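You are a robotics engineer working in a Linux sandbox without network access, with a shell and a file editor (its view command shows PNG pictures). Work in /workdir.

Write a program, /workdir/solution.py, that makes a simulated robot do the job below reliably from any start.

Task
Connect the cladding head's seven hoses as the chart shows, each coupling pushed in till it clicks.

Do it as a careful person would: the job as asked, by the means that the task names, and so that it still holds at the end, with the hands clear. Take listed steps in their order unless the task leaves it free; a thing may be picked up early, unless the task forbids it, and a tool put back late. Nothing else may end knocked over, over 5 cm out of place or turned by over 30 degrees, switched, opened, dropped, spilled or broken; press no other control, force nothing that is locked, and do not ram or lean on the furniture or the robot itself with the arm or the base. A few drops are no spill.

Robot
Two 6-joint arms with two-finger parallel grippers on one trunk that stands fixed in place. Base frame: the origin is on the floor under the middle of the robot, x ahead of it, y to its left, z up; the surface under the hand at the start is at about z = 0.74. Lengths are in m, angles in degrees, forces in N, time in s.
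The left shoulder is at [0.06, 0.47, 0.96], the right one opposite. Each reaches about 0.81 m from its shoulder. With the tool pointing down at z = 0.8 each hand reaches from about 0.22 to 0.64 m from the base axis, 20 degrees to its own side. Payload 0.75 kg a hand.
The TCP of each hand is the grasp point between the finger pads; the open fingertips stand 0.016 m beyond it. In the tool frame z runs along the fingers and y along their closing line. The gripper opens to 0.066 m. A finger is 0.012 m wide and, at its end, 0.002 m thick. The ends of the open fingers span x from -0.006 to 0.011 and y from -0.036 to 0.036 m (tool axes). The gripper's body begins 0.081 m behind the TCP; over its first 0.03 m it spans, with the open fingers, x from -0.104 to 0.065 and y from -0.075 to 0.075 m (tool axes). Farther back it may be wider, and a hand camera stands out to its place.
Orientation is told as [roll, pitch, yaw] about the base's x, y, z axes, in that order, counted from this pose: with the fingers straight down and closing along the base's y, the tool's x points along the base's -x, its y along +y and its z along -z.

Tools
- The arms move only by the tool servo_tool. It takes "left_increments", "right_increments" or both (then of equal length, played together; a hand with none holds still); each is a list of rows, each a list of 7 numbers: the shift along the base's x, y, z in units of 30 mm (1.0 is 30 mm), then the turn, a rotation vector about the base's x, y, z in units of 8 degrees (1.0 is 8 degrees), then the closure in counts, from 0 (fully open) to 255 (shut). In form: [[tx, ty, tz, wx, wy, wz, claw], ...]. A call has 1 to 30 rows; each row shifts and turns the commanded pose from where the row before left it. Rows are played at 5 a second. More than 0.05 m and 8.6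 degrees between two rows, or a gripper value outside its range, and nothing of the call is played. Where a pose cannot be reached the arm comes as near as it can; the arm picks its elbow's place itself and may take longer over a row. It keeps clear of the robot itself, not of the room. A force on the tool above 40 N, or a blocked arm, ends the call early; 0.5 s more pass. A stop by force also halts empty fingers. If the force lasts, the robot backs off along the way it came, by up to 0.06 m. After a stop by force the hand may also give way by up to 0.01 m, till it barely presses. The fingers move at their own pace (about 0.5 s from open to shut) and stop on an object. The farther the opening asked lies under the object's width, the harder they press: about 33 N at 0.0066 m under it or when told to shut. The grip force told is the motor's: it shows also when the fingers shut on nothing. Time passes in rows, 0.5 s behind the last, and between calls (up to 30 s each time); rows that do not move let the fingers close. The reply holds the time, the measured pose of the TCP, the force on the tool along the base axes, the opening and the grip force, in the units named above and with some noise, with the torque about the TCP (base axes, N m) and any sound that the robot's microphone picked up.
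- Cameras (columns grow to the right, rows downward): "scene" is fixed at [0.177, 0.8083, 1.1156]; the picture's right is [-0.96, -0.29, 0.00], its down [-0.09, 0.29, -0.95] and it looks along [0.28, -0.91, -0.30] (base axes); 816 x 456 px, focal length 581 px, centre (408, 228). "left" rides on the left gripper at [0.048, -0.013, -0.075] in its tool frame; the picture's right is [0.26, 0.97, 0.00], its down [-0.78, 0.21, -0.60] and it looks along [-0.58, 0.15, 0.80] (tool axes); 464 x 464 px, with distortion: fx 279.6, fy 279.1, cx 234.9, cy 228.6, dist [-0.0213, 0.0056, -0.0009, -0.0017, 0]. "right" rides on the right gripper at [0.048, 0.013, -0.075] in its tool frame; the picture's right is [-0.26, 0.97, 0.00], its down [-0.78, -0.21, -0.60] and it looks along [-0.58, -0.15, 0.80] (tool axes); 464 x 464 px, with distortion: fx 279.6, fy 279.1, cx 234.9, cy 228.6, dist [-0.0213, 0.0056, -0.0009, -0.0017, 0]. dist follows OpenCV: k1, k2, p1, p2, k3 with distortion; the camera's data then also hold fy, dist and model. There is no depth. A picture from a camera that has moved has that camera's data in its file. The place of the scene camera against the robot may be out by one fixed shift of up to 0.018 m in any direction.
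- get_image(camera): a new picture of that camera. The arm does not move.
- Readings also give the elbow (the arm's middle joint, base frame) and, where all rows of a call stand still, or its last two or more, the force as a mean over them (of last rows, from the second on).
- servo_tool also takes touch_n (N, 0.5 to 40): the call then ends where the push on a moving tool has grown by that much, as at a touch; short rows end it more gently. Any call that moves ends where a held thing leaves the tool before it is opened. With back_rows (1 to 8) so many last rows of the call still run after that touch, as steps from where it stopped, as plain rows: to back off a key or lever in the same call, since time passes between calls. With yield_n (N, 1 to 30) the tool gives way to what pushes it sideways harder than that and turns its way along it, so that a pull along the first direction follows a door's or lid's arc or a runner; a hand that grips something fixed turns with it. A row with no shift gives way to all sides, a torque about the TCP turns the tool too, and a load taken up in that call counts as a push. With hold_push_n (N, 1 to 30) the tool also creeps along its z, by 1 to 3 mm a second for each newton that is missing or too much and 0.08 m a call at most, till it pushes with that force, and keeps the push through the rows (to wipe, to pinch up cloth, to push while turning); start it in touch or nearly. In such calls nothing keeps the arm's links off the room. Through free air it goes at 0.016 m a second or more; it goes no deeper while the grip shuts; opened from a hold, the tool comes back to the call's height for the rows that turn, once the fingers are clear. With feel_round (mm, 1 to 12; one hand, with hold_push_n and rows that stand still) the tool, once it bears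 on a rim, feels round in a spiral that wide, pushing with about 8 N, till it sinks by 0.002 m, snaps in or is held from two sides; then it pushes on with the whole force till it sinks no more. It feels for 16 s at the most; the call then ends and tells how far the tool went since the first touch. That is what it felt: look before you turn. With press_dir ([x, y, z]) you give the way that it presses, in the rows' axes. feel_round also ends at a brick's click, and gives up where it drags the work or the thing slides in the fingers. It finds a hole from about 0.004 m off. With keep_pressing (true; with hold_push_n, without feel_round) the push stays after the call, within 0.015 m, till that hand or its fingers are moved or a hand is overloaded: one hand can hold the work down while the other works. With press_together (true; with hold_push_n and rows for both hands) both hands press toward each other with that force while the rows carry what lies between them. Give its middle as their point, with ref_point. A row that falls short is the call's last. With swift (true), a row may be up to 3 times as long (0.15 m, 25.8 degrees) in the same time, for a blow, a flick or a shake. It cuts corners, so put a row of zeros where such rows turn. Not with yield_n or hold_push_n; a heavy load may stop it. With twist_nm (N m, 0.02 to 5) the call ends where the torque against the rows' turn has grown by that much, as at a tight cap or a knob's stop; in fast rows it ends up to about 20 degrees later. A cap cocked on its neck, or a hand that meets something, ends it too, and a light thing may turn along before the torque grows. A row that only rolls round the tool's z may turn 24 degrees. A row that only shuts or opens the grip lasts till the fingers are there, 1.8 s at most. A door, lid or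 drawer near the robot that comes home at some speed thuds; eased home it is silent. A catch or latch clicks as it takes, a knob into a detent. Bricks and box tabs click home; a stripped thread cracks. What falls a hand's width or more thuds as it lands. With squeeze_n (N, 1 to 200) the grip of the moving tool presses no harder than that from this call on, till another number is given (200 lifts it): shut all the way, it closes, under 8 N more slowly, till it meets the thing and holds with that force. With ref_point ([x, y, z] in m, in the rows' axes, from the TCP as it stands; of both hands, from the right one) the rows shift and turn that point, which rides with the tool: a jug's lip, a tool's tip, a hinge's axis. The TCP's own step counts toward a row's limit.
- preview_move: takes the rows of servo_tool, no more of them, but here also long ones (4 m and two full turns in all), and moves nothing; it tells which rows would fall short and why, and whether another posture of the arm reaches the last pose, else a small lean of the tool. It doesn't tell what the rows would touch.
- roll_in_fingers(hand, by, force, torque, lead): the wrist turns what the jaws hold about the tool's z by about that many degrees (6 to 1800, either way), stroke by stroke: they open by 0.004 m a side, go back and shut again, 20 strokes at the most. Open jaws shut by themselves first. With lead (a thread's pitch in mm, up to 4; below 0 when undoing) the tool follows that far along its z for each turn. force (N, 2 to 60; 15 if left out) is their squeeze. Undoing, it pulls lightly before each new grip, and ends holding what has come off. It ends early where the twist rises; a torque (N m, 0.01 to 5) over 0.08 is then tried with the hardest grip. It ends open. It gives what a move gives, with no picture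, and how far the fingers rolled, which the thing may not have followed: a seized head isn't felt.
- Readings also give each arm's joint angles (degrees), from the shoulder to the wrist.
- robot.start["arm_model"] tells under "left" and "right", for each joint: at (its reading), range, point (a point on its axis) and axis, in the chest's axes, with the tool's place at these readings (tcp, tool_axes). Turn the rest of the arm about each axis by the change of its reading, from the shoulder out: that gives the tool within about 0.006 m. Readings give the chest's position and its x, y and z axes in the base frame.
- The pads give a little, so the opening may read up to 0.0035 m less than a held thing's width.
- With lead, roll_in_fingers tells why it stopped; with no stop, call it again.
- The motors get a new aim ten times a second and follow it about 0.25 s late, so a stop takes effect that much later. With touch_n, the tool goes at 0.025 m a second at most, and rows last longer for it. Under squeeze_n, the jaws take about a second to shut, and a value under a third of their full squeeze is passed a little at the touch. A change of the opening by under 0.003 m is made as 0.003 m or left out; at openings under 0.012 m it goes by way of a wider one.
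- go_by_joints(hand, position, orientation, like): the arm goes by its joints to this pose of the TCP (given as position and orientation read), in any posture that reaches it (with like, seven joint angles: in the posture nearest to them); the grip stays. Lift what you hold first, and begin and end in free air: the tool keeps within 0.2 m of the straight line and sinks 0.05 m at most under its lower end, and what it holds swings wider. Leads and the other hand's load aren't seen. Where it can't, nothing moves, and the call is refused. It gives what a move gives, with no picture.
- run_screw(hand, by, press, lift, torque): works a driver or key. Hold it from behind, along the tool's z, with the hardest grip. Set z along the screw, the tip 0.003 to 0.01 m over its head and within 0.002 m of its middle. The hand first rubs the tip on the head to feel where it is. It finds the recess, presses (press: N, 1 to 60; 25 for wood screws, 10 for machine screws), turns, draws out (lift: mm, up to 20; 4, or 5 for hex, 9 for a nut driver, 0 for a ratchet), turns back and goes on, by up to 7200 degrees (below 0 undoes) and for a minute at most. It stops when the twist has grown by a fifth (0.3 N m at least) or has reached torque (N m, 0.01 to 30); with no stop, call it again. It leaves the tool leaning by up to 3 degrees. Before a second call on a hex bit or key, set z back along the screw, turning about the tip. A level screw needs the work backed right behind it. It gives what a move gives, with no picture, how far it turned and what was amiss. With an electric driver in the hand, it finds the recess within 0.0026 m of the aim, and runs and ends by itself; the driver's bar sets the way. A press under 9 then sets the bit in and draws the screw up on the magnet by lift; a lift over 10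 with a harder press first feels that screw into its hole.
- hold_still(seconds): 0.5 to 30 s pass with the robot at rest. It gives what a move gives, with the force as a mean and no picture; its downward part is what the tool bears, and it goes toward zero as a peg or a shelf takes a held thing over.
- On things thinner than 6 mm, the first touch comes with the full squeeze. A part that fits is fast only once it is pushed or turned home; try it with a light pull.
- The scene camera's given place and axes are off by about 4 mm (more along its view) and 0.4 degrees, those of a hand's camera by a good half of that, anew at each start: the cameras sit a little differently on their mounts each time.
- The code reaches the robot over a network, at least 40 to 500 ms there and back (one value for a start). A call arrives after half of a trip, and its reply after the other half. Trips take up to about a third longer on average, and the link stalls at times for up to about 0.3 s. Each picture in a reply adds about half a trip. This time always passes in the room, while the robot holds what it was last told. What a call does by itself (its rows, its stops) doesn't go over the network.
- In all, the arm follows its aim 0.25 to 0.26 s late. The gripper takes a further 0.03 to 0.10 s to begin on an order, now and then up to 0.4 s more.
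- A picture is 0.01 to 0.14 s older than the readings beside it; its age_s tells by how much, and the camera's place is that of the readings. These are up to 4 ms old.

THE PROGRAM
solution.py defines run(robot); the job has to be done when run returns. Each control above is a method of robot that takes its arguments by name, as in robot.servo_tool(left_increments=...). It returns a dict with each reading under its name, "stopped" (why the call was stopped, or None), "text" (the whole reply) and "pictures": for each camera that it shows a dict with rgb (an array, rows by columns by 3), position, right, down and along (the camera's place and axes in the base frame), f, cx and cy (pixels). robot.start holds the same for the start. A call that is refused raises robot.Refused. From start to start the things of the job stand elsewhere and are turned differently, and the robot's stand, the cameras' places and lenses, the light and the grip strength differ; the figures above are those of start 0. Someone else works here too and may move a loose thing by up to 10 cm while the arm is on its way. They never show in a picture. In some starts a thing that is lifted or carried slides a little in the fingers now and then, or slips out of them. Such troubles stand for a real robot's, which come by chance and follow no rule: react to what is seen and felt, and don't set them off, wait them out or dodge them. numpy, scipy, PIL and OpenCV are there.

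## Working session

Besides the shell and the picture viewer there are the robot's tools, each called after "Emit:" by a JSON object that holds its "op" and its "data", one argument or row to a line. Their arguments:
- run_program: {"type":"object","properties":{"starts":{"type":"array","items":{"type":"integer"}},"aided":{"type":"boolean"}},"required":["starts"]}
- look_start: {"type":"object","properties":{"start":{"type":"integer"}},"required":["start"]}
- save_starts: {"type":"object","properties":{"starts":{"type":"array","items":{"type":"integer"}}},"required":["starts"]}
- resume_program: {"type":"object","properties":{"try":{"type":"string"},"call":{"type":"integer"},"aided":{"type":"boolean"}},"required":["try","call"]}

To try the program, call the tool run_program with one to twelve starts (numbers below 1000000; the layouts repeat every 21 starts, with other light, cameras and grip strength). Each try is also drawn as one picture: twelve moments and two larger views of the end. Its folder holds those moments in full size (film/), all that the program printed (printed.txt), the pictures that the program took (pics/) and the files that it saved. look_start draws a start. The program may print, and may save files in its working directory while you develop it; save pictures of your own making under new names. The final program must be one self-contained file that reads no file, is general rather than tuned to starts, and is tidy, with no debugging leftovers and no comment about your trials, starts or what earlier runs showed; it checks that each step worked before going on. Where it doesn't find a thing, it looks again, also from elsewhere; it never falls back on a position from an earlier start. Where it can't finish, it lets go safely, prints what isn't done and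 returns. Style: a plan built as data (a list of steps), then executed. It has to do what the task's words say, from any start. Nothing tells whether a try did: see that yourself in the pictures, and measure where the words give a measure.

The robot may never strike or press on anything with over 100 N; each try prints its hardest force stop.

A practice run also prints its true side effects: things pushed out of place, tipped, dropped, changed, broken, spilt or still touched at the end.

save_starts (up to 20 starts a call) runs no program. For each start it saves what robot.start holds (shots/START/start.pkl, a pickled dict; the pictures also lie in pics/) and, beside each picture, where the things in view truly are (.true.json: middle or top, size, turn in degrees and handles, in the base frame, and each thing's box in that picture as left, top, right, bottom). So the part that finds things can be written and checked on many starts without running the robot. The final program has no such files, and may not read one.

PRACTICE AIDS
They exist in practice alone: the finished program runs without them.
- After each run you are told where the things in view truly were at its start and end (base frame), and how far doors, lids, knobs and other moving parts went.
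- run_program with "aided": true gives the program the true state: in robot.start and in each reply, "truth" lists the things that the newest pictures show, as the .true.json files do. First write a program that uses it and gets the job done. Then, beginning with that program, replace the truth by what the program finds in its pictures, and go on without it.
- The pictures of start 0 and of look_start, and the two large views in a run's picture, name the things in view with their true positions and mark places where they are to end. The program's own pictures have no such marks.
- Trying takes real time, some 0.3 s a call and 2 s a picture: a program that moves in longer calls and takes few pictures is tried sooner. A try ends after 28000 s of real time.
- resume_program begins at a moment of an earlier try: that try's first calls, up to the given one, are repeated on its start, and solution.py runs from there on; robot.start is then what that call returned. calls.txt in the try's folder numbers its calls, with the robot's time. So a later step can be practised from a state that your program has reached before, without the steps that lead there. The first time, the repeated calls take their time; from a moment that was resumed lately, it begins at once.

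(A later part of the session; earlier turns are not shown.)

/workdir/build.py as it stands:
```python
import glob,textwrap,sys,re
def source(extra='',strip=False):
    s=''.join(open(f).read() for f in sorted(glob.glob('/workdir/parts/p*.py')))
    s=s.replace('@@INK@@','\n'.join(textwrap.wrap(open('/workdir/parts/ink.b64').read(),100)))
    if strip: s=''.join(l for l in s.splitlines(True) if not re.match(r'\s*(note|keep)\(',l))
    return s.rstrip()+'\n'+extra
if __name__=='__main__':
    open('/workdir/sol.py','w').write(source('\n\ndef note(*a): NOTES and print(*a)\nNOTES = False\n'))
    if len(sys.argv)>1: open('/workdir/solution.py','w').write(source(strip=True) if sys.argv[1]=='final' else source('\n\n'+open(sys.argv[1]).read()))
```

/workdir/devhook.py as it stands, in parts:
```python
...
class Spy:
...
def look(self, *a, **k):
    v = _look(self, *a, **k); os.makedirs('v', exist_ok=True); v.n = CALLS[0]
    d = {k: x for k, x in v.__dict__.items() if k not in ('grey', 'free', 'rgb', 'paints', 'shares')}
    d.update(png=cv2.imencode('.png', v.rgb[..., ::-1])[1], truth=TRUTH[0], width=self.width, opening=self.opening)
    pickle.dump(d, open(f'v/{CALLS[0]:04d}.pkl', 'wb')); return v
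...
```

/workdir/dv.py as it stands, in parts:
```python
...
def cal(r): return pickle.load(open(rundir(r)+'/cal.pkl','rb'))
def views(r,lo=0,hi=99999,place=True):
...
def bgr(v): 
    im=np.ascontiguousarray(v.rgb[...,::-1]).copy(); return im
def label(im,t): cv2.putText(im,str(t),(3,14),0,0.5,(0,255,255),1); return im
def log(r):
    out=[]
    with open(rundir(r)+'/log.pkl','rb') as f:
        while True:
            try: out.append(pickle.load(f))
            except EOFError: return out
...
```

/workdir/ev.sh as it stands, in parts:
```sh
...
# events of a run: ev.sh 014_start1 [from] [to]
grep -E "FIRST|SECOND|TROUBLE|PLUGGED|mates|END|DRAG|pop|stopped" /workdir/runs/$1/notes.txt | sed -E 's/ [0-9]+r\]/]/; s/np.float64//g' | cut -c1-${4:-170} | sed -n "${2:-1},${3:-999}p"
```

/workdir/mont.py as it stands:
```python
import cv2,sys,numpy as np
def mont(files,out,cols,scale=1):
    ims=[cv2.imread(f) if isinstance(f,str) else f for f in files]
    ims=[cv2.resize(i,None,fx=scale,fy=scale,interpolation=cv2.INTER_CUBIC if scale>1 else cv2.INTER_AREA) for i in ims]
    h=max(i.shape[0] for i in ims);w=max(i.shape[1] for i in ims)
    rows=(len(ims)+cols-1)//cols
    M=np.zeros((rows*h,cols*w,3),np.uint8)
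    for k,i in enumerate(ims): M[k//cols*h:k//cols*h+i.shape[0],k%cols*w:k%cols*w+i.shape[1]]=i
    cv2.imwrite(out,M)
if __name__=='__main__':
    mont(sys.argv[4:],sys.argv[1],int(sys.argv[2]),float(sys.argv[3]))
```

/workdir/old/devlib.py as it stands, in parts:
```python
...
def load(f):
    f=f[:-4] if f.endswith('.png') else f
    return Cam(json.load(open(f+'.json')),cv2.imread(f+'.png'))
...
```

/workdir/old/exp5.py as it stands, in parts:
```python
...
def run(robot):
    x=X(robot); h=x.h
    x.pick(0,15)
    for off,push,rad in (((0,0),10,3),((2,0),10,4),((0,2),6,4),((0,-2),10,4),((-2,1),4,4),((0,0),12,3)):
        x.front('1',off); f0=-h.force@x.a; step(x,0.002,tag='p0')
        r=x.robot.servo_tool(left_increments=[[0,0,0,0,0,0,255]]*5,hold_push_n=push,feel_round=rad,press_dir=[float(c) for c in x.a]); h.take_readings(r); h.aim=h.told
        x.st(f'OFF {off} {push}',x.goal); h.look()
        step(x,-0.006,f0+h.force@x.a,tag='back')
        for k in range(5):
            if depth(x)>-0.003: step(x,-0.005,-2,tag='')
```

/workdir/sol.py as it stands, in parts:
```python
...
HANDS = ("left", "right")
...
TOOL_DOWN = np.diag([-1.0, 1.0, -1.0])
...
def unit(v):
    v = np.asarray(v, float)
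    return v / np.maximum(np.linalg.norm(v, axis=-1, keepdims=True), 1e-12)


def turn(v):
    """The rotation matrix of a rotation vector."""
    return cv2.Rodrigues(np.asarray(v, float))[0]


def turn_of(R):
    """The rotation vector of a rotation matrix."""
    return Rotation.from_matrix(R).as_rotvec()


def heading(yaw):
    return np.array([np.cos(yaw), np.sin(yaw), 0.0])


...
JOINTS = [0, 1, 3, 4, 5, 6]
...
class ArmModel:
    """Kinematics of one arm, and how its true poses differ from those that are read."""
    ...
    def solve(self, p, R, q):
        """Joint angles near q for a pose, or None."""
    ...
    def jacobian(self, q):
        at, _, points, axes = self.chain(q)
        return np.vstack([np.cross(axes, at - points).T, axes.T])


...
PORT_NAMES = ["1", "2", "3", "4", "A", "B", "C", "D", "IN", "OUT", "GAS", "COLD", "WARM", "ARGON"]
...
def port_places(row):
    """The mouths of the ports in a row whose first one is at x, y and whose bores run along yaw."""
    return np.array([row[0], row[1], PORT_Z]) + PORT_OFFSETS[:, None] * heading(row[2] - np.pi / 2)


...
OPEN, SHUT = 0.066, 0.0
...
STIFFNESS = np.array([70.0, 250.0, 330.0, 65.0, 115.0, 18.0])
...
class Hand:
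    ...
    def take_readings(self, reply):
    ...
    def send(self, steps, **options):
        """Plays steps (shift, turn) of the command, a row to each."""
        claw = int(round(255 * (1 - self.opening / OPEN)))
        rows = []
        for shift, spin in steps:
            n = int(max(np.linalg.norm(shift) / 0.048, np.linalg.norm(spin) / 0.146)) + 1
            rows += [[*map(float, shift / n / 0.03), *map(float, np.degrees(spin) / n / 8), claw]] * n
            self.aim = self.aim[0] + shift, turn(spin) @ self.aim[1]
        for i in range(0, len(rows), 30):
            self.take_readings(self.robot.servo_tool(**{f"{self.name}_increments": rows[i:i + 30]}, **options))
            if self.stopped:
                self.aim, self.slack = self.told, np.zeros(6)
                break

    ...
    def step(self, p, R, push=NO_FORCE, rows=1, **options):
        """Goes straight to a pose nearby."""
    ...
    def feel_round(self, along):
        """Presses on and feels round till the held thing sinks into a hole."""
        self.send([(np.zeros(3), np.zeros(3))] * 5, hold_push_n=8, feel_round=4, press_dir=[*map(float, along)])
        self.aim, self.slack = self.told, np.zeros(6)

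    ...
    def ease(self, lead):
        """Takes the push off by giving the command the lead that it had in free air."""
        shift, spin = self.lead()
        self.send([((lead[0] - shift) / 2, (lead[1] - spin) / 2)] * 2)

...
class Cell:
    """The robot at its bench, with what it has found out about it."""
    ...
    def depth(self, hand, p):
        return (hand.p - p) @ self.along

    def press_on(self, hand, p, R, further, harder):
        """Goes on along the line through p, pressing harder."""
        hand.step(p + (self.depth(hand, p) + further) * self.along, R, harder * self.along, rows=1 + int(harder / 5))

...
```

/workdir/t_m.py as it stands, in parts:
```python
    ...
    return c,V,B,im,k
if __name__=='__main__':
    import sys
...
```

```bash
cd /workdir && cat > t_blk.py <<'EOF'
from dv import *
import sys
def replay(r):
    C=cal(r); M={h:ArmModel(C['start'],h) for h in HANDS}
    def told(rep,h): return np.array(rep[f'{h}_position']), Rotation.from_euler('xyz',rep[f'{h}_orientation'],degrees=True).as_matrix()@TOOL_DOWN
    aim={h:told(C['start'],h) for h in HANDS}; last={h:C['start'] for h in HANDS}; out=[]
    for n,name,kw,rep in log(r):
        if name!='servo_tool': continue
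        h='left' if 'left_increments' in kw else 'right'
        p,R=aim[h]
        for row in kw[f'{h}_increments']:
            p=p+0.03*np.array(row[:3]); R=turn(np.radians(8*np.array(row[3:6])))@R
        t0=told(last[h],h); t1=told(rep,h); q0=np.radians(last[h][f'{h}_joint angles'])[JOINTS]
        out.append(dict(n=n,h=h,aim=(p,R),t0=t0,t1=t1,q0=q0,f0=np.array(last[h][f'{h}_force']),f=np.array(rep[f'{h}_force']),stopped=rep.get('stopped'),heard=rep.get('heard'),kw=kw,M=M[h],rep=rep))
        aim[h]=t1 if rep.get('stopped') else (p,R); last[h]=rep
    return out
if __name__=='__main__':
  rows=[]
  for r in sys.argv[1:]:
    for d in replay(r):
        if 'hold_push_n' in d['kw']: continue
        if d['stopped'] or d['f'][0]<-19:
            t=d['t0'] if d['stopped'] else d['t1']
            qa=d['M'].solve(*d['aim'],d['q0']); qt=d['M'].solve(*t,d['q0'])
            if qa is None or qt is None: continue
            rows.append((np.linalg.norm(d['aim'][0]-t[0])*1000,np.degrees(np.linalg.norm(turn_of(d['aim'][1]@t[1].T))),np.degrees(qa-qt).round(1),r[4:],d['n'],d['h'][0],round(t[0][1],2),(d['f0'] if d['stopped'] else d['f'])[0],'BLOCK' if d['stopped'] else '',d['heard'] or ''))
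  rows.sort(key=lambda x:-x[0])
  for x in rows[:75]: print(f'{x[0]:.0f}mm {x[1]:.1f}d',*x[2:])
EOF
python3 t_blk.py 014_start1 014_start2 014_start15 014_start20
```

```text
409mm 26.4d [ 19.1  -5.  -61.2  17.4  40.4 -35.3] start20 1660 r -0.24 2.3 BLOCK thud
378mm 111.2d [ 12.6  -9.  -47.5 -21.6  14.1 -99.4] start20 1358 r -0.19 0.1 BLOCK thud
378mm 107.5d [  9.8 -18.2 -28.9 -11.6  -9.7 -89.9] start20 865 r -0.16 0.2 BLOCK thud, thud
136mm 98.3d [ 10.2  15.6 -44.8 -31.5  32.7 121.9] start1 342 l 0.11 2.2 BLOCK 
109mm 9.7d [-8.9 -1.2 -0.9  0.3 -2.1 -1.2] start2 1199 r 0.02 -21.2 BLOCK 
107mm 8.6d [-9.4 -3.3  2.7 -1.5 -3.3 -1.4] start1 905 r -0.04 -22.1 BLOCK snap
106mm 9.5d [-9.2 -0.4 -1.9  2.2 -1.6 -2.6] start1 410 l 0.0 -23.2 BLOCK snap
105mm 9.7d [-8.5 -0.9 -1.3 -0.5 -1.8 -0.1] start20 812 r 0.01 -23.5 BLOCK 
104mm 9.1d [-9.1 -1.  -0.3  2.4 -2.1 -3.2] start15 333 l 0.0 -18.9 BLOCK 
103mm 8.6d [-8.4  0.8 -4.7 -0.5  0.1 -0.7] start2 80 l -0.01 -21.7 BLOCK 
103mm 9.0d [-8.4  0.5 -3.  -2.2 -0.1  1.1] start20 799 r 0.01 -19.6 BLOCK 
103mm 9.9d [-8.8 -0.4 -1.3 -1.7 -1.4  1. ] start15 549 l 0.04 -23.6 BLOCK snap
103mm 9.1d [-8.5 -0.6 -1.3 -0.2 -1.6 -0.8] start2 93 l -0.01 -22.4 BLOCK 
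103mm 10.0d [-8.3 -0.7 -1.9 -1.1 -1.6  0.9] start15 346 l 0.0 -23.7 BLOCK 
102mm 9.0d [-8.8 -0.4 -1.3 -0.7 -2.1 -1.4] start15 523 l 0.04 -27.9 BLOCK 
102mm 9.2d [-8.7  0.6 -3.  -2.5 -0.5  0.8] start20 219 l 0.05 -20.1 BLOCK 
101mm 8.4d [-8.3 -1.  -1.6 -4.  -0.6  0.8] start15 795 r -0.04 -21.4 BLOCK snap
98mm 7.9d [-8.7 -0.7 -1.6 -1.3 -0.1 -0.9] start20 232 l 0.05 -19.7 BLOCK snap
98mm 8.4d [-8.3 -0.3 -0.8 -0.4 -1.6 -0.9] start20 824 r 0.01 -23.0 BLOCK 
98mm 8.2d [-8.5 -0.3 -1.6 -2.7 -1.7 -0.5] start20 539 l 0.09 -27.2 BLOCK 
98mm 7.6d [-8.2  1.1 -3.1 -0.8  0.4 -0.6] start2 1210 r 0.02 -19.4 BLOCK 
98mm 8.3d [-8.1 -0.6 -0.5 -1.3 -1.7 -0.4] start20 836 r 0.01 -20.7 BLOCK 
96mm 8.0d [-8.1  0.4 -1.1 -0.6 -1.3 -0.8] start2 105 l -0.01 -20.9 BLOCK snap
95mm 8.1d [-7.8  0.4 -2.4 -0.8 -0.7 -0.3] start2 1222 r 0.02 -23.6 BLOCK 
92mm 8.1d [-8.3  0.7 -2.9 -1.   1.  -0.2] start1 656 l 0.05 -19.2 BLOCK snap
92mm 8.9d [-7.6 -1.4 -1.  -0.7 -2.2 -0.5] start15 536 l 0.04 -22.2 BLOCK 
91mm 7.8d [-8.  -3.   2.7 -1.3 -3.  -0.5] start1 904 r -0.04 -22.1  
91mm 7.9d [-7.8  0.4 -2.4 -1.2 -0.4  0. ] start20 1330 r -0.03 -22.1 BLOCK 
90mm 8.1d [-7.4 -1.4  0.1  0.2 -2.1 -0.9] start2 1198 r 0.02 -21.2  
90mm 8.7d [-8.2  0.3 -3.  -2.  -1.   0.5] start2 1076 r -0.11 -26.8 BLOCK snap
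90mm 9.0d [-8.  -1.2  2.4  1.5 -5.9 -3. ] start20 1305 r -0.03 -20.1 BLOCK 
90mm 7.5d [-7.6 -0.4 -0.6 -0.2 -1.2 -0.9] start2 1186 r 0.02 -20.3 BLOCK 
89mm 7.8d [-7.3  1.  -4.4 -2.2  0.2  0.8] start20 1292 r -0.03 -19.8 BLOCK 
89mm 8.4d [-7.8 -0.8 -0.7  2.5 -2.1 -2.5] start1 409 l 0.0 -23.2  
87mm 7.7d [-7.9  0.7 -3.4 -2.1 -0.7 -0.4] start20 344 l 0.12 -25.4 BLOCK snap
87mm 7.7d [-6.9  0.1 -2.8 -1.9 -0.3  0.9] start20 798 r 0.01 -19.6  
87mm 8.0d [-7.1 -0.5 -1.2 -0.7 -1.4  0.2] start20 811 r 0.01 -23.5  
86mm 7.8d [-7.4 -0.1 -2.2 -1.5 -0.5  0.3] start20 218 l 0.05 -20.1  
86mm 7.3d [-6.9  0.3 -3.5 -0.7 -0.1 -0.4] start2 79 l -0.01 -21.7  
86mm 7.6d [-7.4 -0.  -1.4 -0.7 -1.7 -0.9] start15 522 l 0.04 -27.9  
86mm 7.5d [-7.  -1.3 -0.6 -3.9 -0.8  1.4] start15 794 r -0.04 -21.4  
86mm 7.7d [-7.6  0.3 -1.2 -2.4 -1.4  0.6] start1 510 l 0.08 -27.3  snap
86mm 8.0d [-7.4 -0.1 -1.2 -0.9 -1.4  0.1] start15 548 l 0.04 -23.6  
85mm 7.5d [-7.5 -0.7 -1.3 -2.1 -0.9  0. ] start20 553 l 0.09 -26.0  snap
85mm 7.9d [-7.3 -1.5 -0.7 -2.1 -1.5  0.4] start15 468 l 0.08 -22.4  snap
85mm 7.6d [-7.6 -0.6 -0.8 -1.3 -2.1 -0.7] start15 962 r -0.08 -26.1  snap
85mm 7.2d [-7.4  0.3 -1.1 -1.6 -0.8  0. ] start20 1317 r -0.03 -21.7 BLOCK 
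84mm 7.2d [-7.   0.1 -1.3 -0.3 -1.2 -0.7] start2 92 l -0.01 -22.4  
84mm 7.4d [-7.3  0.2 -1.7 -2.5 -1.3  0.2] start20 538 l 0.09 -27.2  
83mm 7.7d [-7.  -0.1 -1.5 -0.4 -1.2 -0.1] start15 345 l 0.0 -23.7  
83mm 6.9d [-7.3 -0.4 -0.8 -1.6 -0.3 -0.1] start20 231 l 0.05 -19.7  
81mm 6.7d [-6.7  0.2 -1.1 -1.  -0.7 -0.1] start2 1209 r 0.02 -19.4  
81mm 6.9d [-6.8 -0.3 -1.  -0.5 -0.8 -0.4] start20 823 r 0.01 -23.0  
80mm 6.9d [-6.6 -0.  -1.  -1.2 -0.9  0.2] start2 104 l -0.01 -20.9  
79mm 7.2d [-6.6  0.6 -3.6 -2.3  0.   0.7] start20 108 r -0.07 -22.0  snap
78mm 6.8d [-6.6 -0.1 -0.5 -0.5 -1.2 -0.4] start20 835 r 0.01 -20.7  
78mm 7.8d [-6.8  0.1 -1.7 -2.4 -1.6  1. ] start2 314 l 0.11 -29.4  snap
78mm 7.3d [-7.  -0.1 -1.8 -1.9 -1.6  0.2] start2 1075 r -0.11 -26.8  
78mm 6.7d [-7.   0.2 -0.9 -1.1  0.   0.1] start1 655 l 0.05 -19.2  
77mm 6.5d [-6.4  0.2 -1.3 -0.5 -1.  -0.4] start2 1221 r 0.02 -23.6  
77mm 6.8d [-6.4 -1.5 -1.  -2.  -0.6  0.2] start2 1132 l 0.07 -19.9  snap
77mm 6.7d [-6.8  0.7 -1.9 -2.3 -0.5  0.5] start1 509 l 0.08 -22.5  
76mm 7.1d [-7.1 -0.3 -1.9 -0.9 -0.8 -0.2] start1 191 r -0.12 -22.4  snap
76mm 6.9d [-6.5 -0.  -0.8 -1.5 -1.1  0.6] start20 1329 r -0.03 -22.1  
76mm 6.9d [-6.9  0.4 -2.3 -1.9 -0.9 -0. ] start20 343 l 0.12 -25.4  
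75mm 6.6d [-6.7 -2.9  2.7 -0.6 -2.8 -0.6] start1 903 r -0.04 -20.2  
75mm 6.7d [-6.8  0.1 -1.2 -1.  -1.9 -0.7] start15 961 r -0.08 -25.9  
75mm 7.6d [-6.3 -1.2 -0.2 -0.6 -2.2 -0. ] start15 535 l 0.04 -22.2  
74mm 8.2d [-6.6 -1.4  3.4  1.6 -6.6 -2.7] start20 1304 r -0.03 -20.1  
74mm 7.0d [-6.5  0.1 -1.3 -1.9 -1.1  0.8] start15 467 l 0.07 -26.3  
74mm 6.3d [-6.6  0.2 -1.9 -1.5 -0.5 -0.3] start20 552 l 0.09 -25.9  
74mm 7.1d [-5.9  0.7 -3.4 -1.9 -0.6  1.2] start20 1291 r -0.03 -19.8  
72mm 6.3d [-5.7 -1.3 -0.6 -3.7 -1.   1.3] start15 793 r -0.04 -20.0  
72mm 6.5d [-6.2  0.1 -2.7 -0.9 -0.1 -0. ] start20 217 l 0.05 -19.5  
72mm 6.4d [-5.9 -0.3 -0.2 -0.4 -1.6 -0.2] start2 1197 r 0.02 -21.1  
```

```bash
cd /workdir && awk -F'[][ ]' '$2>=66 && $2<=109' runs/014_start2/notes.txt | sed -E 's/ [0-9]+s [0-9]+r\]/]/; s/np.float64//g' | cut -c1-110 | grep -v SURVEY | head -24; sed -n 70,82p runs/014_start2/calls.txt | cut -c1-200; ls runs/014_start2; python3 - <<'EOF'
from dv import *
for n,name,kw,rep in log('014_start2'):
    if n in (80,105): print(rep['text'])
EOF
```

```text
[66]       in [ 4.2 -0.3  0.3] [-5.2  5.   1.4]
[67]       in [ 6.  -0.2  0.7] [-7.9  3.6  1.5]
[68]       in [ 7.3 -0.3  0.5] [-8.7  4.3  1.9]
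[69]       in [ 9.2 -0.7 -0.1] [-13.2   6.1   3.4]
[71]    entered? 9.4 score 0.24 feel False eased [-4.1  3.9  3.1]
[76]    regrip [0.4 0.1 2.4] 0.0045 [-0.9  1.   0.4]
[77]       push [ 1.5 -0.5 -1.1] [-3.6 -2.8 -0.2] 
[78]       push [3.1 0.7 1.2] [-11.9   1.   -2. ] 
[79]       push [ 4.7 -0.2  0.2] [-21.7   6.4   0.1] 
[80]    >> stopped in row 1 (left hand): the arm was blocked; the commanded pose is now the measured one ['sto
[80]       push [ 3.7 -2.6 -1.9] [-5.   6.   2.8] 
[81]    eased [ 3.8 -2.4  0.4] [-11.   10.9  -4.5]
[83]       in port GAS 9.9 0.3
[88]    regrip [1.4 2.6 2.7] 0.0046 [-1.4  2.1 -1.4]
[89]       push [ 1.3 -0.6  0.2] [-5.3 -1.1 -0.8] 
[90]       push [ 2.2 -0.1  0.2] [-14.3   3.   -1.7] 
[91]       push [3.5 0.4 0.4] [-18.7   2.6  -1. ] 
[92]       push [ 4.4 -1.4 -0.2] [-22.4   5.    1.1] 
[93]    >> stopped in row 1 (left hand): the arm was blocked; the commanded pose is now the measured one ['sto
[93]       push [ 1.5 -3.3  0.1] [-3.6  4.7  0.4] 
[94]    eased [ 0.8 -2.9 -0.5] [-3.2  3.9 -0.1]
[96]       in port GAS 10.0 0.3
[101]    regrip [-0.3  0.7 -2.5] 0.0041 [ 1.3 -1.6  0.1]
[102]       push [1.3 0.2 0.9] [-6.8  0.4  0. ] 
70 82.9 s get_image
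71 84.4 s servo_tool
72 86.1 s servo_tool
73 87.1 s servo_tool
74 87.9 s servo_tool
75 88.7 s servo_tool
76 89.6 s servo_tool
77 90.6 s servo_tool
78 91.6 s servo_tool
79 92.6 s servo_tool
80 93.8 s servo_tool
81 94.7 s servo_tool
82 95.5 s servo_tool
cal.pkl
calls.txt
film
film.png
log.pkl
notes.txt
pics
printed.txt
solution.py
v
clock: 93.8
left_position: [0.5026, -0.0094, 0.7891]
left_orientation: [-30.6, -9.2, 6.9]
left_force: [-5.0, 6.0, 2.8]
left_wrist_torque: [0.01, 0.08, 0.04]
left_gripper_width: 0.0045
left_gripper_force: 33.1
left_joint angles: [43.5, 55.5, 0.0, 58.5, 20.7, 38.4, 34.7]
left_elbow: [0.2639, 0.277, 1.081]
right_position: [0.3353, -0.4078, 0.9861]
right_orientation: [2.1, 18.2, 0.2]
right_force: [-0.5, 0.9, -0.5]
right_wrist_torque: [-0.03, 0.0, -0.01]
right_gripper_width: 0.066
right_gripper_force: 0.1
right_joint angles: [9.3, -0.9, 0.0, 107.5, 4.9, 91.2, 8.6]
right_elbow: [0.1138, -0.4611, 1.2611]
left joints allow a turn about the tool's z of: [210.0, -140.0]
chest position: [-0.0, 0.0002, 0.96]
chest axes: [[1.0, 0.0001, 0.0002], [-0.0001, 1.0, -0.0002], [-0.0002, 0.0002, 1.0]]
stops so far: 1
stopped in row 1 (left hand): the arm was blocked; the commanded pose is now the measured one
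clock: 115.6
left_position: [0.5034, -0.0088, 0.7855]
left_orientation: [-31.0, -9.7, 7.2]
left_force: [-2.3, 2.1, 0.6]
left_wrist_torque: [0.01, 0.06, 0.0]
left_gripper_width: 0.0041
left_gripper_force: 33.5
left_joint angles: [43.4, 55.6, 0.0, 59.3, 21.0, 36.9, 34.1]
left_elbow: [0.2642, 0.2769, 1.0811]
right_position: [0.3356, -0.4078, 0.9865]
right_orientation: [2.1, 18.2, 0.3]
right_force: [0.3, -0.6, -0.3]
right_wrist_torque: [0.03, -0.02, 0.0]
right_gripper_width: 0.066
right_gripper_force: 0.0
right_joint angles: [9.3, -0.9, 0.0, 107.4, 4.8, 91.3, 8.6]
right_elbow: [0.1138, -0.4611, 1.2611]
left joints allow a turn about the tool's z of: [210.0, -140.0]
chest position: [0.0001, 0.0001, 0.96]
chest axes: [[1.0, 0.0001, 0.0001], [-0.0001, 1.0, 0.0], [-0.0001, 0.0, 1.0]]
heard: snap
stops so far: 3
stopped in row 1 (left hand): the arm was blocked (hand on something outside); the commanded pose is now the measured one
```

```bash
cd /workdir && cat > resume.py <<'EOF'
# dev: rebuilds a Cell at a call of an earlier run
import glob, re
def resumed(robot, run, call):
    d = sorted(glob.glob(f'/workdir/runs/{run}*'))[0]; C = pickle.load(open(d + '/cal.pkl', 'rb'))
    now = robot.start; robot.start = C['start']; cell = Cell(robot); CALLS[0] = call
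    for h in HANDS: cell.models[h].errors = C['errors'][h]; cell.hands[h].open_free = C['free'][h].astype(np.float32)
    cell.row = C['row']; cell.along = heading(cell.row[2]); cell.ports = dict(zip(PORT_NAMES, port_places(cell.row))); cell.letters = C['letters']
    with open(d + '/log.pkl', 'rb') as f:
        while True:
            n, name, kw, rep = pickle.load(f)
            if name == 'servo_tool':
                k = cell.hands['left' if 'left_increments' in kw else 'right']
                for row in kw[f'{k.name}_increments']:
                    k.aim = k.aim[0] + 0.03 * np.array(row[:3]), turn(np.radians(8 * np.array(row[3:6]))) @ k.aim[1]
                    k.opening = OPEN * (1 - row[6] / 255)
                k.take_readings(rep); k.heard = ''
                if k.stopped or 'feel_round' in kw: k.aim = k.told
            if n >= call: break
    for line in open(d + '/notes.txt'):
        m = re.match(r'\[(\d+) .*PLUGGED (\w+)', line)
        if m and int(m[1]) <= call: cell.plugged[m[2]] = {'IN': 'blue', 'COLD': 'blue', 'OUT': 'red', 'WARM': 'red', 'GAS': 'green', 'ARGON': 'green'}.get(m[2], 'white')
    pickle.dump(C, open('cal.pkl', 'wb'))
    return cell
EOF
cat > exp9.py <<'EOF'
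exec(open('/workdir/devhook.py').read()); exec(open('/workdir/resume.py').read())
def run(robot):
    cell = resumed(Spy(robot), '014_start2', 76); hand = cell.hands['left']; along = cell.along
    p, R, lead = hand.p, hand.R, hand.lead()
    def say(t): print(t, CLOCK[0], ((hand.p - p) * 1000).round(1), hand.force, 'lead', (hand.lead()[0] * 1000).round(), hand.heard, str(hand.stopped)[:90], hand.width); hand.heard = ''
    Z = [(np.zeros(3), np.zeros(3))]
    for _ in range(2): cell.press_on(hand, p, R, 0.0005, 6.0); say('pre')
    J = hand.model.jacobian(hand.q)[:3]; d = unit(J @ (J.T @ along / STIFFNESS)); print('dir', d)
    for n in (12, 16, 20, 24):
        hand.send(Z * 12, hold_push_n=n, press_dir=[*map(float, d)]); say(f'hold {n}')
        if hand.stopped: break
    hand.aim = hand.told; hand.send(Z, yield_n=1); say('yield'); hand.send(Z); say('still')
    for _ in range(2): cell.press_on(hand, p, R, 0.0005, 6.0); say('pre')
    for n in (22, 30):
        hand.send(Z * 12, hold_push_n=n, press_dir=[*map(float, along)]); say(f'holdx {n}')
        if hand.stopped: break
    hand.look()
EOF
python3 build.py exp9.py
```

```text
(no output)
```

Emit:
{"op": "resume_program", "data": {
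  "try": "014_start2",
  "call": 76,
  "aided": true
}}

```text
start 2: the program ran to its end; ended at 104 s after 11 calls; force stops 1, the hardest at 40 N; side effects: hs green hose is still touched; picture: runs/015_start2/film.png
truly, at the start (base frame, m): white hose middle [0.321, 0.402, 0.744]; white hose coupling middle [0.416, 0.484, 0.747], turned -62.0 degrees; white hose coupling middle [0.442, 0.437, 0.747], turned -62.0 degrees; white hose middle [0.285, 0.325, 0.746]; white hose coupling middle [0.399, 0.353, 0.749], turned 114.0 degrees; white hose coupling middle [0.408, 0.323, 0.747], turned 82.0 degrees; white hose middle [0.386, 0.06, 0.744]; white hose coupling middle [0.502, 0.109, 0.747], turned -78.0 degrees; white hose coupling middle [0.513, 0.056, 0.747], turned -81.0 degrees; white hose middle [0.384, -0.172, 0.744]; white hose coupling middle [0.474, -0.085, 0.747], turned -58.0 degrees; white hose coupling middle [0.503, -0.131, 0.747], turned -58.0 degrees; blue hose middle [0.309, -0.026, 0.744]; blue hose coupling middle [0.427, 0.006, 0.747], turned -88.0 degrees; blue hose coupling middle [0.434, -0.024, 0.747], turned -78.0 degrees; red hose middle [0.429, -0.313, 0.744]
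truly, at the end (base frame, m): white hose middle [0.321, 0.402, 0.744]; white hose coupling middle [0.416, 0.484, 0.747], turned -62.0 degrees; white hose coupling middle [0.442, 0.437, 0.747], turned -62.0 degrees; white hose middle [0.285, 0.325, 0.746]; white hose coupling middle [0.399, 0.353, 0.749], turned 114.0 degrees; white hose coupling middle [0.408, 0.323, 0.747], turned 82.0 degrees; white hose middle [0.386, 0.06, 0.744]; white hose coupling middle [0.502, 0.109, 0.747], turned -78.0 degrees; white hose coupling middle [0.513, 0.056, 0.747], turned -81.0 degrees; white hose middle [0.384, -0.172, 0.744]; white hose coupling middle [0.474, -0.085, 0.747], turned -58.0 degrees; white hose coupling middle [0.503, -0.131, 0.747], turned -58.0 degrees; blue hose middle [0.312, -0.042, 0.744]; blue hose coupling middle [0.427, 0.007, 0.747], turned -80.0 degrees; blue hose coupling middle [0.432, -0.025, 0.747], turned -68.0 degrees; red hose middle [0.429, -0.313, 0.744]
pre 90.7 [ 1.4 -0.2  1.4] [-9.2  4.  -0.4] lead [31. 11. 25.]  None 0.0045
pre 91.7 [ 2.7 -0.3  2.5] [-16.9   5.1  -4.1] lead [51. 29. 22.]  None 0.0045
dir [0.7932 0.5937 0.1351]
hold 12 94.7 [ 3.7 -0.5  2.2] [-17.4   5.1  -4.1] lead [50. 30. 22.]  None 0.0045
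hold 16 97.6 [ 5.1 -1.2  1.8] [-25.7   9.5  -3.4] lead [49. 31. 23.]  None 0.0044
hold 20 99.1 [ 1.7 -1.9  0.4] [-3.7  3.5 -1.5] lead [0. 0. 0.]  stopped in row 5 (left hand): the arm was blocked (hand on something outside); the command 0.0044
yield 99.8 [ 1.7 -1.8  0.1] [-4.   1.5 -0.8] lead [ 0. -0.  0.]  None 0.0044
still 100.7 [ 1.6 -1.8 -0. ] [-2.3  2.6 -0.5] lead [ 0. -0.  0.]  None 0.0044
pre 101.6 [ 2.4 -0.7 -4.6] [-3.5 -2.8  0.2] lead [22. 17. 15.]  None 0.0044
pre 102.6 [ 3.6 -0.4  0.2] [-14.9   2.1  -2.8] lead [47. 34. 23.]  None 0.0044
holdx 22 104.3 [ 2.9 -3.4  0. ] [-4.7  5.7  0.3] lead [0. 0. 0.]  stopped in row 6 (left hand): the force on the tool passed its limit at 40 N (the readings 0.0044
```

```bash
cd /workdir && cat > t_snap.py <<'EOF'
import re,sys,glob
for r in sys.argv[1:]:
    print(r); cur=[]; port=None; hand=None
    for l in open(sorted(glob.glob(f'/workdir/runs/{r}*'))[0]+'/notes.txt'):
        m=re.search(r'(FIRST|SECOND) (\w+) (\w+) (\w+)',l)
        if m: port,hand=m[3],m[4]
        if 'regrip' in l: cur=[]; blocked=False; w=re.search(r'\] (0\.\d+)',l[15:])[1]
        if 'blocked' in l: blocked=True
        m=re.search(r'push \[([^\]]*)\] \[([^\]]*)\] ?(\w*)',l)
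        if m: cur.append((m[1].split(),m[2].split(),m[3]))
        m=re.search(r'in port (\w+) (\S+) (\S+)',l)
        if m and cur:
            print('  ',port,hand[0],w,' '.join(f'{float(a[0]):.1f}:{-float(f[0]):.0f}' for a,f,s in cur[-4:]),'side',cur[-1-blocked][1][1:],'SNAP' if cur[-1][2] else '-','B' if blocked else '', m[2],m[3]); cur=[]
EOF
python3 t_snap.py 014_start1 014_start2 014_start15 014_start20
```

```text
014_start1
   ARGON r 0.0047 4.6:19 5.7:22 6.6:27 10.8:25 side ['0.4', '1.5'] SNAP  9.3 0.41
   GAS r 0.0044 2.1:11 3.2:19 5.3:23 8.9:22 side ['-1.6', '-0.7'] SNAP  9.5 0.18
   2 l 0.0044 2.7:14 4.4:20 5.0:20 8.4:21 side ['-0.2', '1.6'] SNAP  13.0 0.24
   D l 0.0042 2.8:16 4.0:17 5.6:23 6.8:4 side ['4.4', '-0.7'] SNAP B 15.0 0.35
   B l 0.0047 2.6:14 4.6:20 5.8:22 11.1:27 side ['3.7', '1.3'] SNAP B 14.1 0.44
   1 l 0.0046 3.3:15 4.4:21 5.7:24 9.4:23 side ['1.1', '0.7'] SNAP  13.2 0.23
   C l 0.0044 2.2:12 3.8:19 7.0:19 6.0:4 side ['-0.4', '1.2'] SNAP B 13.5 0.61
   4 l 0.0044 4.0:17 5.0:20 8.5:21 10.9:25 side ['2.2', '1.2'] SNAP  12.8 0.31
   A l 0.0047 2.8:13 4.9:18 6.6:23 10.7:24 side ['1.1', '-0.4'] SNAP  14.0 0.44
   3 l 0.0044 3.4:17 4.8:19 6.0:23 9.2:24 side ['0.1', '-1.'] SNAP  13.1 0.29
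   IN r 0.0045 2.2:13 3.8:20 5.3:22 6.0:3 side ['-2.6', '1.1'] SNAP B 13.3 0.3
   COLD r 0.0044 2.2:13 3.4:19 4.6:23 9.2:24 side ['-0.7', '0.9'] SNAP  14.2 0.07
014_start2
   GAS l 0.0045 1.5:4 3.1:12 4.7:22 3.7:5 side ['6.4', '0.1'] - B 9.9 0.3
   GAS l 0.0046 2.2:14 3.5:19 4.4:22 1.5:4 side ['5.', '1.1'] - B 10.0 0.3
   GAS l 0.0041 1.3:7 4.0:10 6.3:21 4.5:2 side ['3.7', '-0.7'] SNAP B 12.4 0.29
   ARGON r 0.0044 3.0:12 5.1:19 6.9:22 9.8:24 side ['-2.', '0.1'] SNAP  16.8 0.48
   2 l 0.0045 3.8:18 5.2:21 6.0:23 10.0:24 side ['1.5', '0.7'] SNAP  14.0 0.4
   D l 0.0042 3.6:20 4.2:23 5.6:24 10.5:29 side ['3.', '0.6'] SNAP  10.6 0.38
   B l 0.0046 3.6:20 4.7:19 5.5:22 9.2:27 side ['2.9', '-2.3'] SNAP  13.7 0.48
   1 l 0.0048 3.5:17 5.0:21 5.8:24 9.7:24 side ['-0.1', '1.3'] SNAP  12.9 0.47
   COLD r 0.0042 3.8:20 5.6:24 9.2:27 6.7:4 side ['-3.7', '0.'] SNAP B 13.0 0.18
   IN l 0.0045 3.0:16 4.5:20 5.4:23 11.9:20 side ['-3.1', '-1.6'] SNAP  12.6 0.37
   OUT r 0.0049 1.3:10 2.7:17 3.7:20 1.5:5 side ['-5.4', '0.3'] - B 7.8 0.55
   OUT r 0.0049 2.0:14 3.6:21 4.5:21 1.3:5 side ['-3.6', '-3.1'] - B 8.1 0.54
   OUT r 0.0042 1.5:6 2.6:14 7.5:19 3.9:4 side ['-3.7', '0.3'] - B 9.4 0.52
   OUT r 0.0048 1.6:6 3.4:14 4.8:24 2.2:6 side ['-6.6', '1.2'] - B 10.2 0.53
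014_start15
   GAS r 0.0046 1.6:8 3.1:13 5.4:19 11.4:20 side ['1.5', '-0.5'] SNAP  14.0 0.26
   ARGON r 0.0042 2.4:13 4.9:18 5.5:21 9.8:21 side ['-1.8', '-0.1'] SNAP  10.6 0.45
   2 l 0.0046 3.7:18 5.1:20 6.0:22 10.4:22 side ['1.', '-1.2'] SNAP  9.4 0.33
   D l 0.0042 3.3:14 4.7:20 6.0:19 3.5:3 side ['1.7', '0.6'] - B 9.8 0.5
   D l 0.0042 1.8:14 3.7:22 3.9:24 0.9:4 side ['5.9', '-0.8'] - B 9.0 0.53
   D l 0.0042 1.0:4 2.3:16 3.6:20 9.6:19 side ['0.9', '-0.3'] SNAP  12.9 0.48
   1 l 0.0046 2.2:11 3.9:16 5.1:20 9.2:20 side ['2.1', '0.3'] SNAP  9.6 0.39
   B l 0.0042 2.8:14 3.9:20 4.6:26 9.1:22 side ['5.7', '-0.2'] SNAP B 13.0 0.44
   C l 0.0044 2.8:12 4.8:21 5.9:28 3.2:3 side ['6.8', '1.7'] - B 8.5 0.53
   C l 0.0048 2.6:16 4.0:22 4.7:22 1.6:4 side ['3.6', '-1.'] - B 8.4 0.52
   C l 0.0042 2.2:12 3.8:20 5.9:24 4.3:1 side ['2.6', '1.5'] SNAP B 11.4 0.47
   4 l 0.0048 3.4:13 4.9:18 6.5:21 11.2:24 side ['2.7', '1.7'] SNAP  12.6 0.34
   3 l 0.0042 4.2:13 6.1:17 7.3:23 10.8:20 side ['1.7', '0.7'] SNAP  13.4 0.35
   A l 0.0042 2.4:13 5.0:20 5.6:22 10.5:25 side ['2.1', '-0.5'] SNAP  13.1 0.44
   IN r 0.0042 3.1:14 5.1:20 5.6:21 7.4:1 side ['-1.7', '0.1'] SNAP B 13.4 0.43
   COLD r 0.0046 4.8:18 6.0:21 10.0:23 12.1:27 side ['-2.1', '0.5'] SNAP  13.9 0.15
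   WARM r 0.0044 3.5:16 5.0:18 6.1:21 9.5:23 side ['-2.1', '0.1'] SNAP  13.5 0.53
   OUT r 0.0046 4.2:17 6.6:17 7.1:26 11.7:26 side ['-4.8', '0.9'] SNAP B 13.7 0.4
014_start20
   GAS r 0.0043 2.9:16 4.0:16 5.0:22 9.4:22 side ['-0.2', '-1.1'] SNAP  13.5 0.24
   ARGON r 0.0046 2.2:12 3.7:18 5.3:22 9.7:24 side ['-0.8', '1.'] SNAP  11.4 0.49
   D l 0.0045 2.4:14 4.1:20 5.3:20 2.1:4 side ['-0.6', '0.1'] - B 9.9 0.45
   D l 0.0045 2.2:13 3.9:20 4.6:20 5.1:0 side ['0.6', '-0.9'] SNAP B 13.7 0.45
   2 l 0.0045 2.2:12 3.7:18 4.7:20 9.1:20 side ['0.9', '1.1'] SNAP  14.6 0.25
   B l 0.0048 4.6:18 5.7:24 7.6:25 7.4:6 side ['4.2', '-0.1'] SNAP B 14.0 0.41
   1 l 0.0048 3.6:17 4.2:20 5.5:21 9.7:22 side ['0.8', '0.5'] SNAP  13.0 0.34
   C l 0.005 5.9:19 7.2:21 8.8:27 5.2:5 side ['5.4', '2.8'] - B 8.9 0.53
   C l 0.0046 4.6:18 5.4:21 5.7:26 9.6:26 side ['4.9', '1.6'] SNAP B 13.9 0.43
   4 l 0.0045 4.1:16 5.6:21 8.1:21 11.1:26 side ['1.', '2.4'] SNAP  12.1 0.18
   3 l 0.0045 4.3:17 5.6:18 8.5:22 11.7:22 side ['1.1', '1.4'] SNAP  11.9 0.25
   A l 0.0045 2.9:13 4.4:19 6.5:22 10.2:24 side ['2.1', '1.1'] SNAP  13.1 0.47
   IN r 0.0046 1.2:3 3.1:14 5.3:20 3.3:3 side ['-2.6', '0.1'] - B 10.0 0.32
   IN r 0.005 2.5:16 3.7:18 4.1:24 1.3:5 side ['-5.8', '-1.3'] - B 9.1 0.34
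   IN r 0.0045 0.9:1 2.3:13 4.5:23 1.3:6 side ['-4.6', '0.8'] - B 8.8 0.34
   IN r 0.0045 1.1:4 2.3:14 4.0:21 3.0:5 side ['-3.1', '2.4'] - B 10.8 0.27
   OUT r 0.0046 1.4:7 2.9:12 5.3:20 2.9:7 side ['-4.2', '1.'] - B 8.9 0.49
   OUT r 0.0045 2.3:14 3.9:20 4.6:20 1.5:6 side ['-1.7', '0.8'] - B 8.2 0.53
   OUT r 0.0045 1.1:7 2.3:14 4.3:22 1.3:6 side ['-3.3', '1.'] - B 8.0 0.49
   OUT r 0.0046 1.9:14 3.4:20 4.3:22 1.5:7 side ['-2.4', '1.7'] - B 9.4 0.49
```

```bash
cd /workdir && cat > exp9.py <<'EOF'
exec(open('/workdir/devhook.py').read()); exec(open('/workdir/resume.py').read())
def run(robot):
    cell = resumed(Spy(robot), '014_start2', 76); hand = cell.hands['left']; along = cell.along
    p, R, lead = hand.p, hand.R, hand.lead()
    def say(t): print(t, CLOCK[0], ((hand.p - p) * 1000).round(1), hand.force, 'lead', (hand.lead()[0] * 1000).round(), hand.heard, str(hand.stopped)[:170], hand.width); hand.heard = ''
    Z = [(np.zeros(3), np.zeros(3))]
    for more, rows, swift in ((12, 1, 0), (16, 1, 0), (20, 1, 0), (26, 1, 0)):
        while -hand.force @ along < 12 and not hand.stopped or hand.stopped:
            cell.press_on(hand, p, R, 0.0005, 6.0)
        say('pre')
        if more == 12: hand.look()
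        hand.step(p + (cell.depth(hand, p) + 0.001) * along, R, more * along, rows=rows); say(f'push {more}')
        if not hand.stopped: hand.look()
        hand.ease(lead); say('eased')
    hand.look()
EOF
python3 build.py exp9.py
```

```text
(no output)
```

Emit:
{"op": "resume_program", "data": {
  "try": "014_start2",
  "call": 76,
  "aided": true
}}

```text
start 2: the program ran to its end; ended at 106 s after 17 calls; force stops 0; side effects: hs green hose is still touched; picture: runs/016_start2/film.png
truly, at the start (base frame, m): white hose middle [0.321, 0.402, 0.744]; white hose coupling middle [0.416, 0.484, 0.747], turned -62.0 degrees; white hose coupling middle [0.442, 0.437, 0.747], turned -62.0 degrees; white hose middle [0.285, 0.325, 0.746]; white hose coupling middle [0.399, 0.353, 0.749], turned 114.0 degrees; white hose coupling middle [0.408, 0.323, 0.747], turned 82.0 degrees; white hose middle [0.386, 0.06, 0.744]; white hose coupling middle [0.502, 0.109, 0.747], turned -78.0 degrees; white hose coupling middle [0.513, 0.056, 0.747], turned -81.0 degrees; white hose middle [0.384, -0.172, 0.744]; white hose coupling middle [0.474, -0.085, 0.747], turned -58.0 degrees; white hose coupling middle [0.503, -0.131, 0.747], turned -58.0 degrees; blue hose middle [0.309, -0.026, 0.744]; blue hose coupling middle [0.427, 0.006, 0.747], turned -88.0 degrees; blue hose coupling middle [0.434, -0.024, 0.747], turned -78.0 degrees; red hose middle [0.429, -0.313, 0.744]
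truly, at the end (base frame, m): white hose middle [0.321, 0.402, 0.744]; white hose coupling middle [0.416, 0.484, 0.747], turned -62.0 degrees; white hose coupling middle [0.442, 0.437, 0.747], turned -62.0 degrees; white hose middle [0.285, 0.325, 0.746]; white hose coupling middle [0.399, 0.353, 0.749], turned 114.0 degrees; white hose coupling middle [0.408, 0.323, 0.747], turned 82.0 degrees; white hose middle [0.386, 0.06, 0.744]; white hose coupling middle [0.502, 0.109, 0.747], turned -78.0 degrees; white hose coupling middle [0.513, 0.056, 0.747], turned -81.0 degrees; white hose middle [0.384, -0.172, 0.744]; white hose coupling middle [0.474, -0.085, 0.747], turned -58.0 degrees; white hose coupling middle [0.503, -0.131, 0.747], turned -58.0 degrees; blue hose middle [0.312, -0.042, 0.744]; blue hose coupling middle [0.427, 0.007, 0.747], turned -80.0 degrees; blue hose coupling middle [0.432, -0.025, 0.747], turned -68.0 degrees; red hose middle [0.429, -0.313, 0.744]
pre 91.7 [ 2.7 -0.4  2.2] [-16.1   4.4  -3.6] lead [51. 30. 22.]  None 0.0045
push 12 93.1 [ 1.4 -3.2 -0.1] [-4.   5.5 -1. ] lead [0. 0. 0.]  stopped in row 2 (left hand): the arm was blocked (hand on something outside); the commanded pose is now the measured one 0.0045
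eased 94.2 [ 1.8 -3.3  2. ] [-9.1  9.4 -7. ] lead [ 8. -6. 22.]  None 0.0045
pre 96.1 [ 4.5 -3.4 -0.5] [-14.7   2.2  -3.8] lead [52. 37. 36.]  None 0.0045
push 16 97.3 [ 3.3 -2.7 -0.9] [-7.4  6.4  1.3] lead [0. 0. 0.]  stopped in row 2 (left hand): the arm was blocked (hand on something outside); the commanded pose is now the measured one 0.0045
eased 98.4 [ 3.9 -3.3  2.2] [ -8.7   8.9 -10.5] lead [ 8. -6. 21.]  None 0.0045
pre 100.4 [ 6.  -3.1 -0.9] [-14.    2.7  -4.4] lead [52. 36. 35.]  None 0.0044
push 20 101.6 [ 3.3 -2.3 -0.2] [-5.1  5.4 -0.9] lead [0. 0. 0.]  stopped in row 3 (left hand): the arm was blocked (hand on something outside); the commanded pose is now the measured one 0.0044
eased 102.6 [ 3.5 -2.1  3.1] [ -8.6   7.3 -11.5] lead [ 8. -7. 21.]  None 0.0044
pre 103.6 [ 5.6 -3.6 -1.1] [-12.3   5.3  -0.7] lead [30. 15. 32.]  None 0.0044
push 26 104.9 [ 3.8 -3.  -2.1] [-5.8  5.5  4. ] lead [0. 0. 0.]  stopped in row 3 (left hand): the arm was blocked (hand on something outside); the commanded pose is now the measured one 0.0044
eased 106.0 [ 4.1 -3.4  1.4] [-12.7  13.2  -6.4] lead [ 8. -6. 20.]  None 0.0043
```

```bash
cd /workdir && python3 - <<'EOF'
from dv import *
V=views('016_start2')+views('015_start2')
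ims=[label(cv2.resize(bgr(v)[100:330,120:350],(460,460),interpolation=cv2.INTER_CUBIC),v.n) for v in V]
cv2.imwrite('tmp/a.png',np.hstack(ims))
EOF
ls runs/016_start2/film
```

```text
00_89s.png
01_89s.png
02_94s.png
03_94s.png
04_94s.png
05_99s.png
06_99s.png
07_105s.png
08_105s.png
09_105s.png
10_106s.png
11_106s.png
```

View /workdir/tmp/a.png

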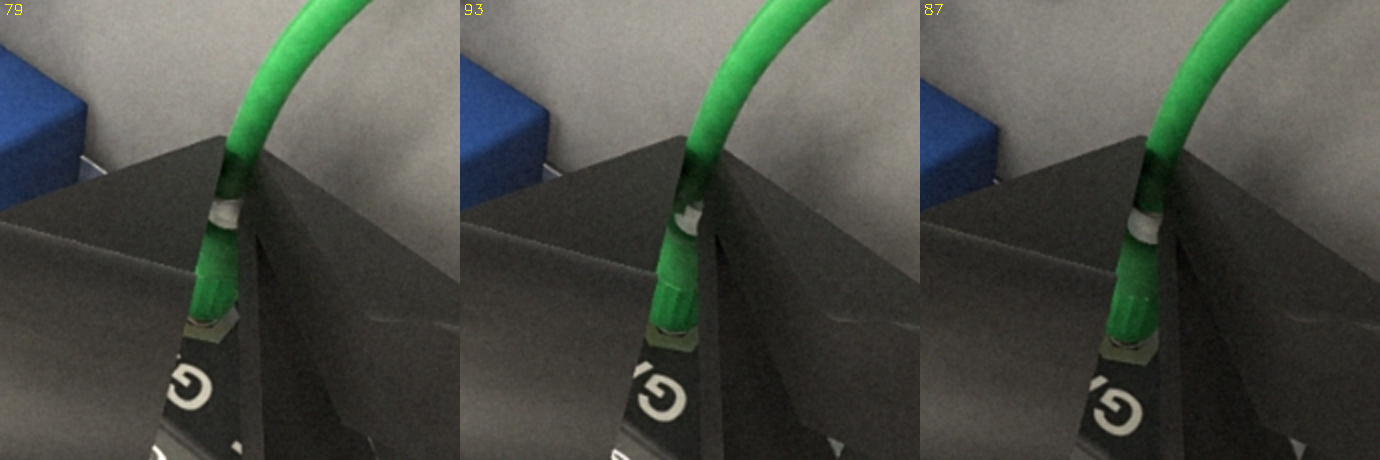

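View /workdir/runs/016_start2/film.png

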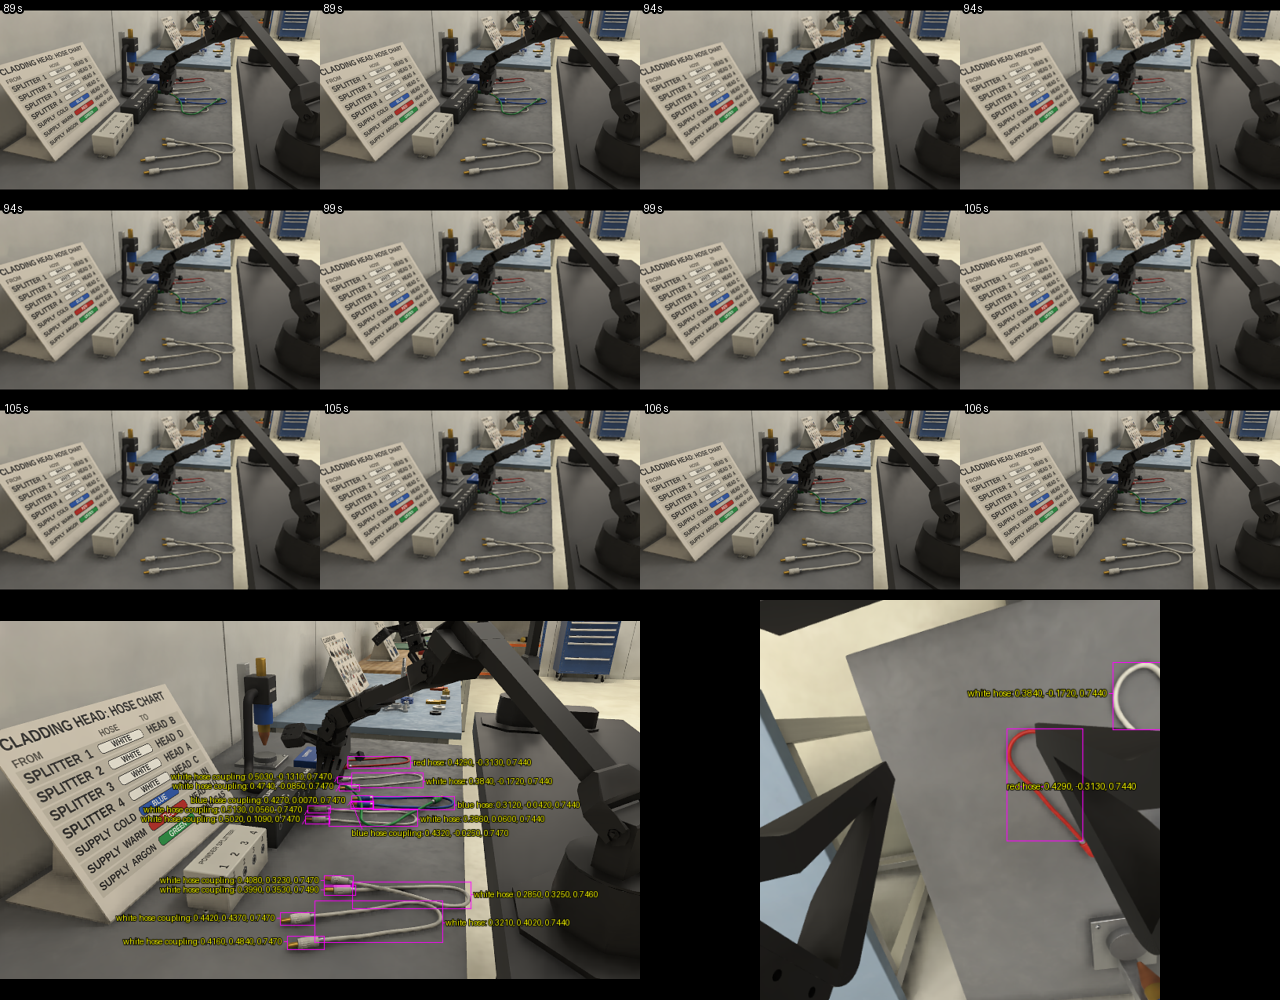

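```bash
cd /workdir && cat > exp9.py <<'EOF'
exec(open('/workdir/devhook.py').read()); exec(open('/workdir/resume.py').read())
def run(robot):
    cell = resumed(Spy(robot), '014_start2', 76); hand = cell.hands['left']; along = cell.along
    p, R, lead = hand.p, hand.R, hand.lead()
    def say(t):
        print(t, ((hand.p - p) * 1000).round(1), hand.force, 'lead', (np.linalg.norm(hand.lead()[0]) * 1000).round(), 'tau1', (hand.model.jacobian(hand.q)[:3, 0] @ hand.force).round(1), hand.heard, str(hand.stopped)[:70], hand.width); hand.heard = ''
    for _ in range(2): cell.press_on(hand, p, R, 0.0005, 6.0)
    for i in range(8):
        hand.step(p + (cell.depth(hand, p) + 0.0005) * along, R, 2.5 * along, swift=True); say('swift')
        if hand.stopped or -hand.force[0] > 33: break
EOF
python3 build.py exp9.py
```

```text
(no output)
```

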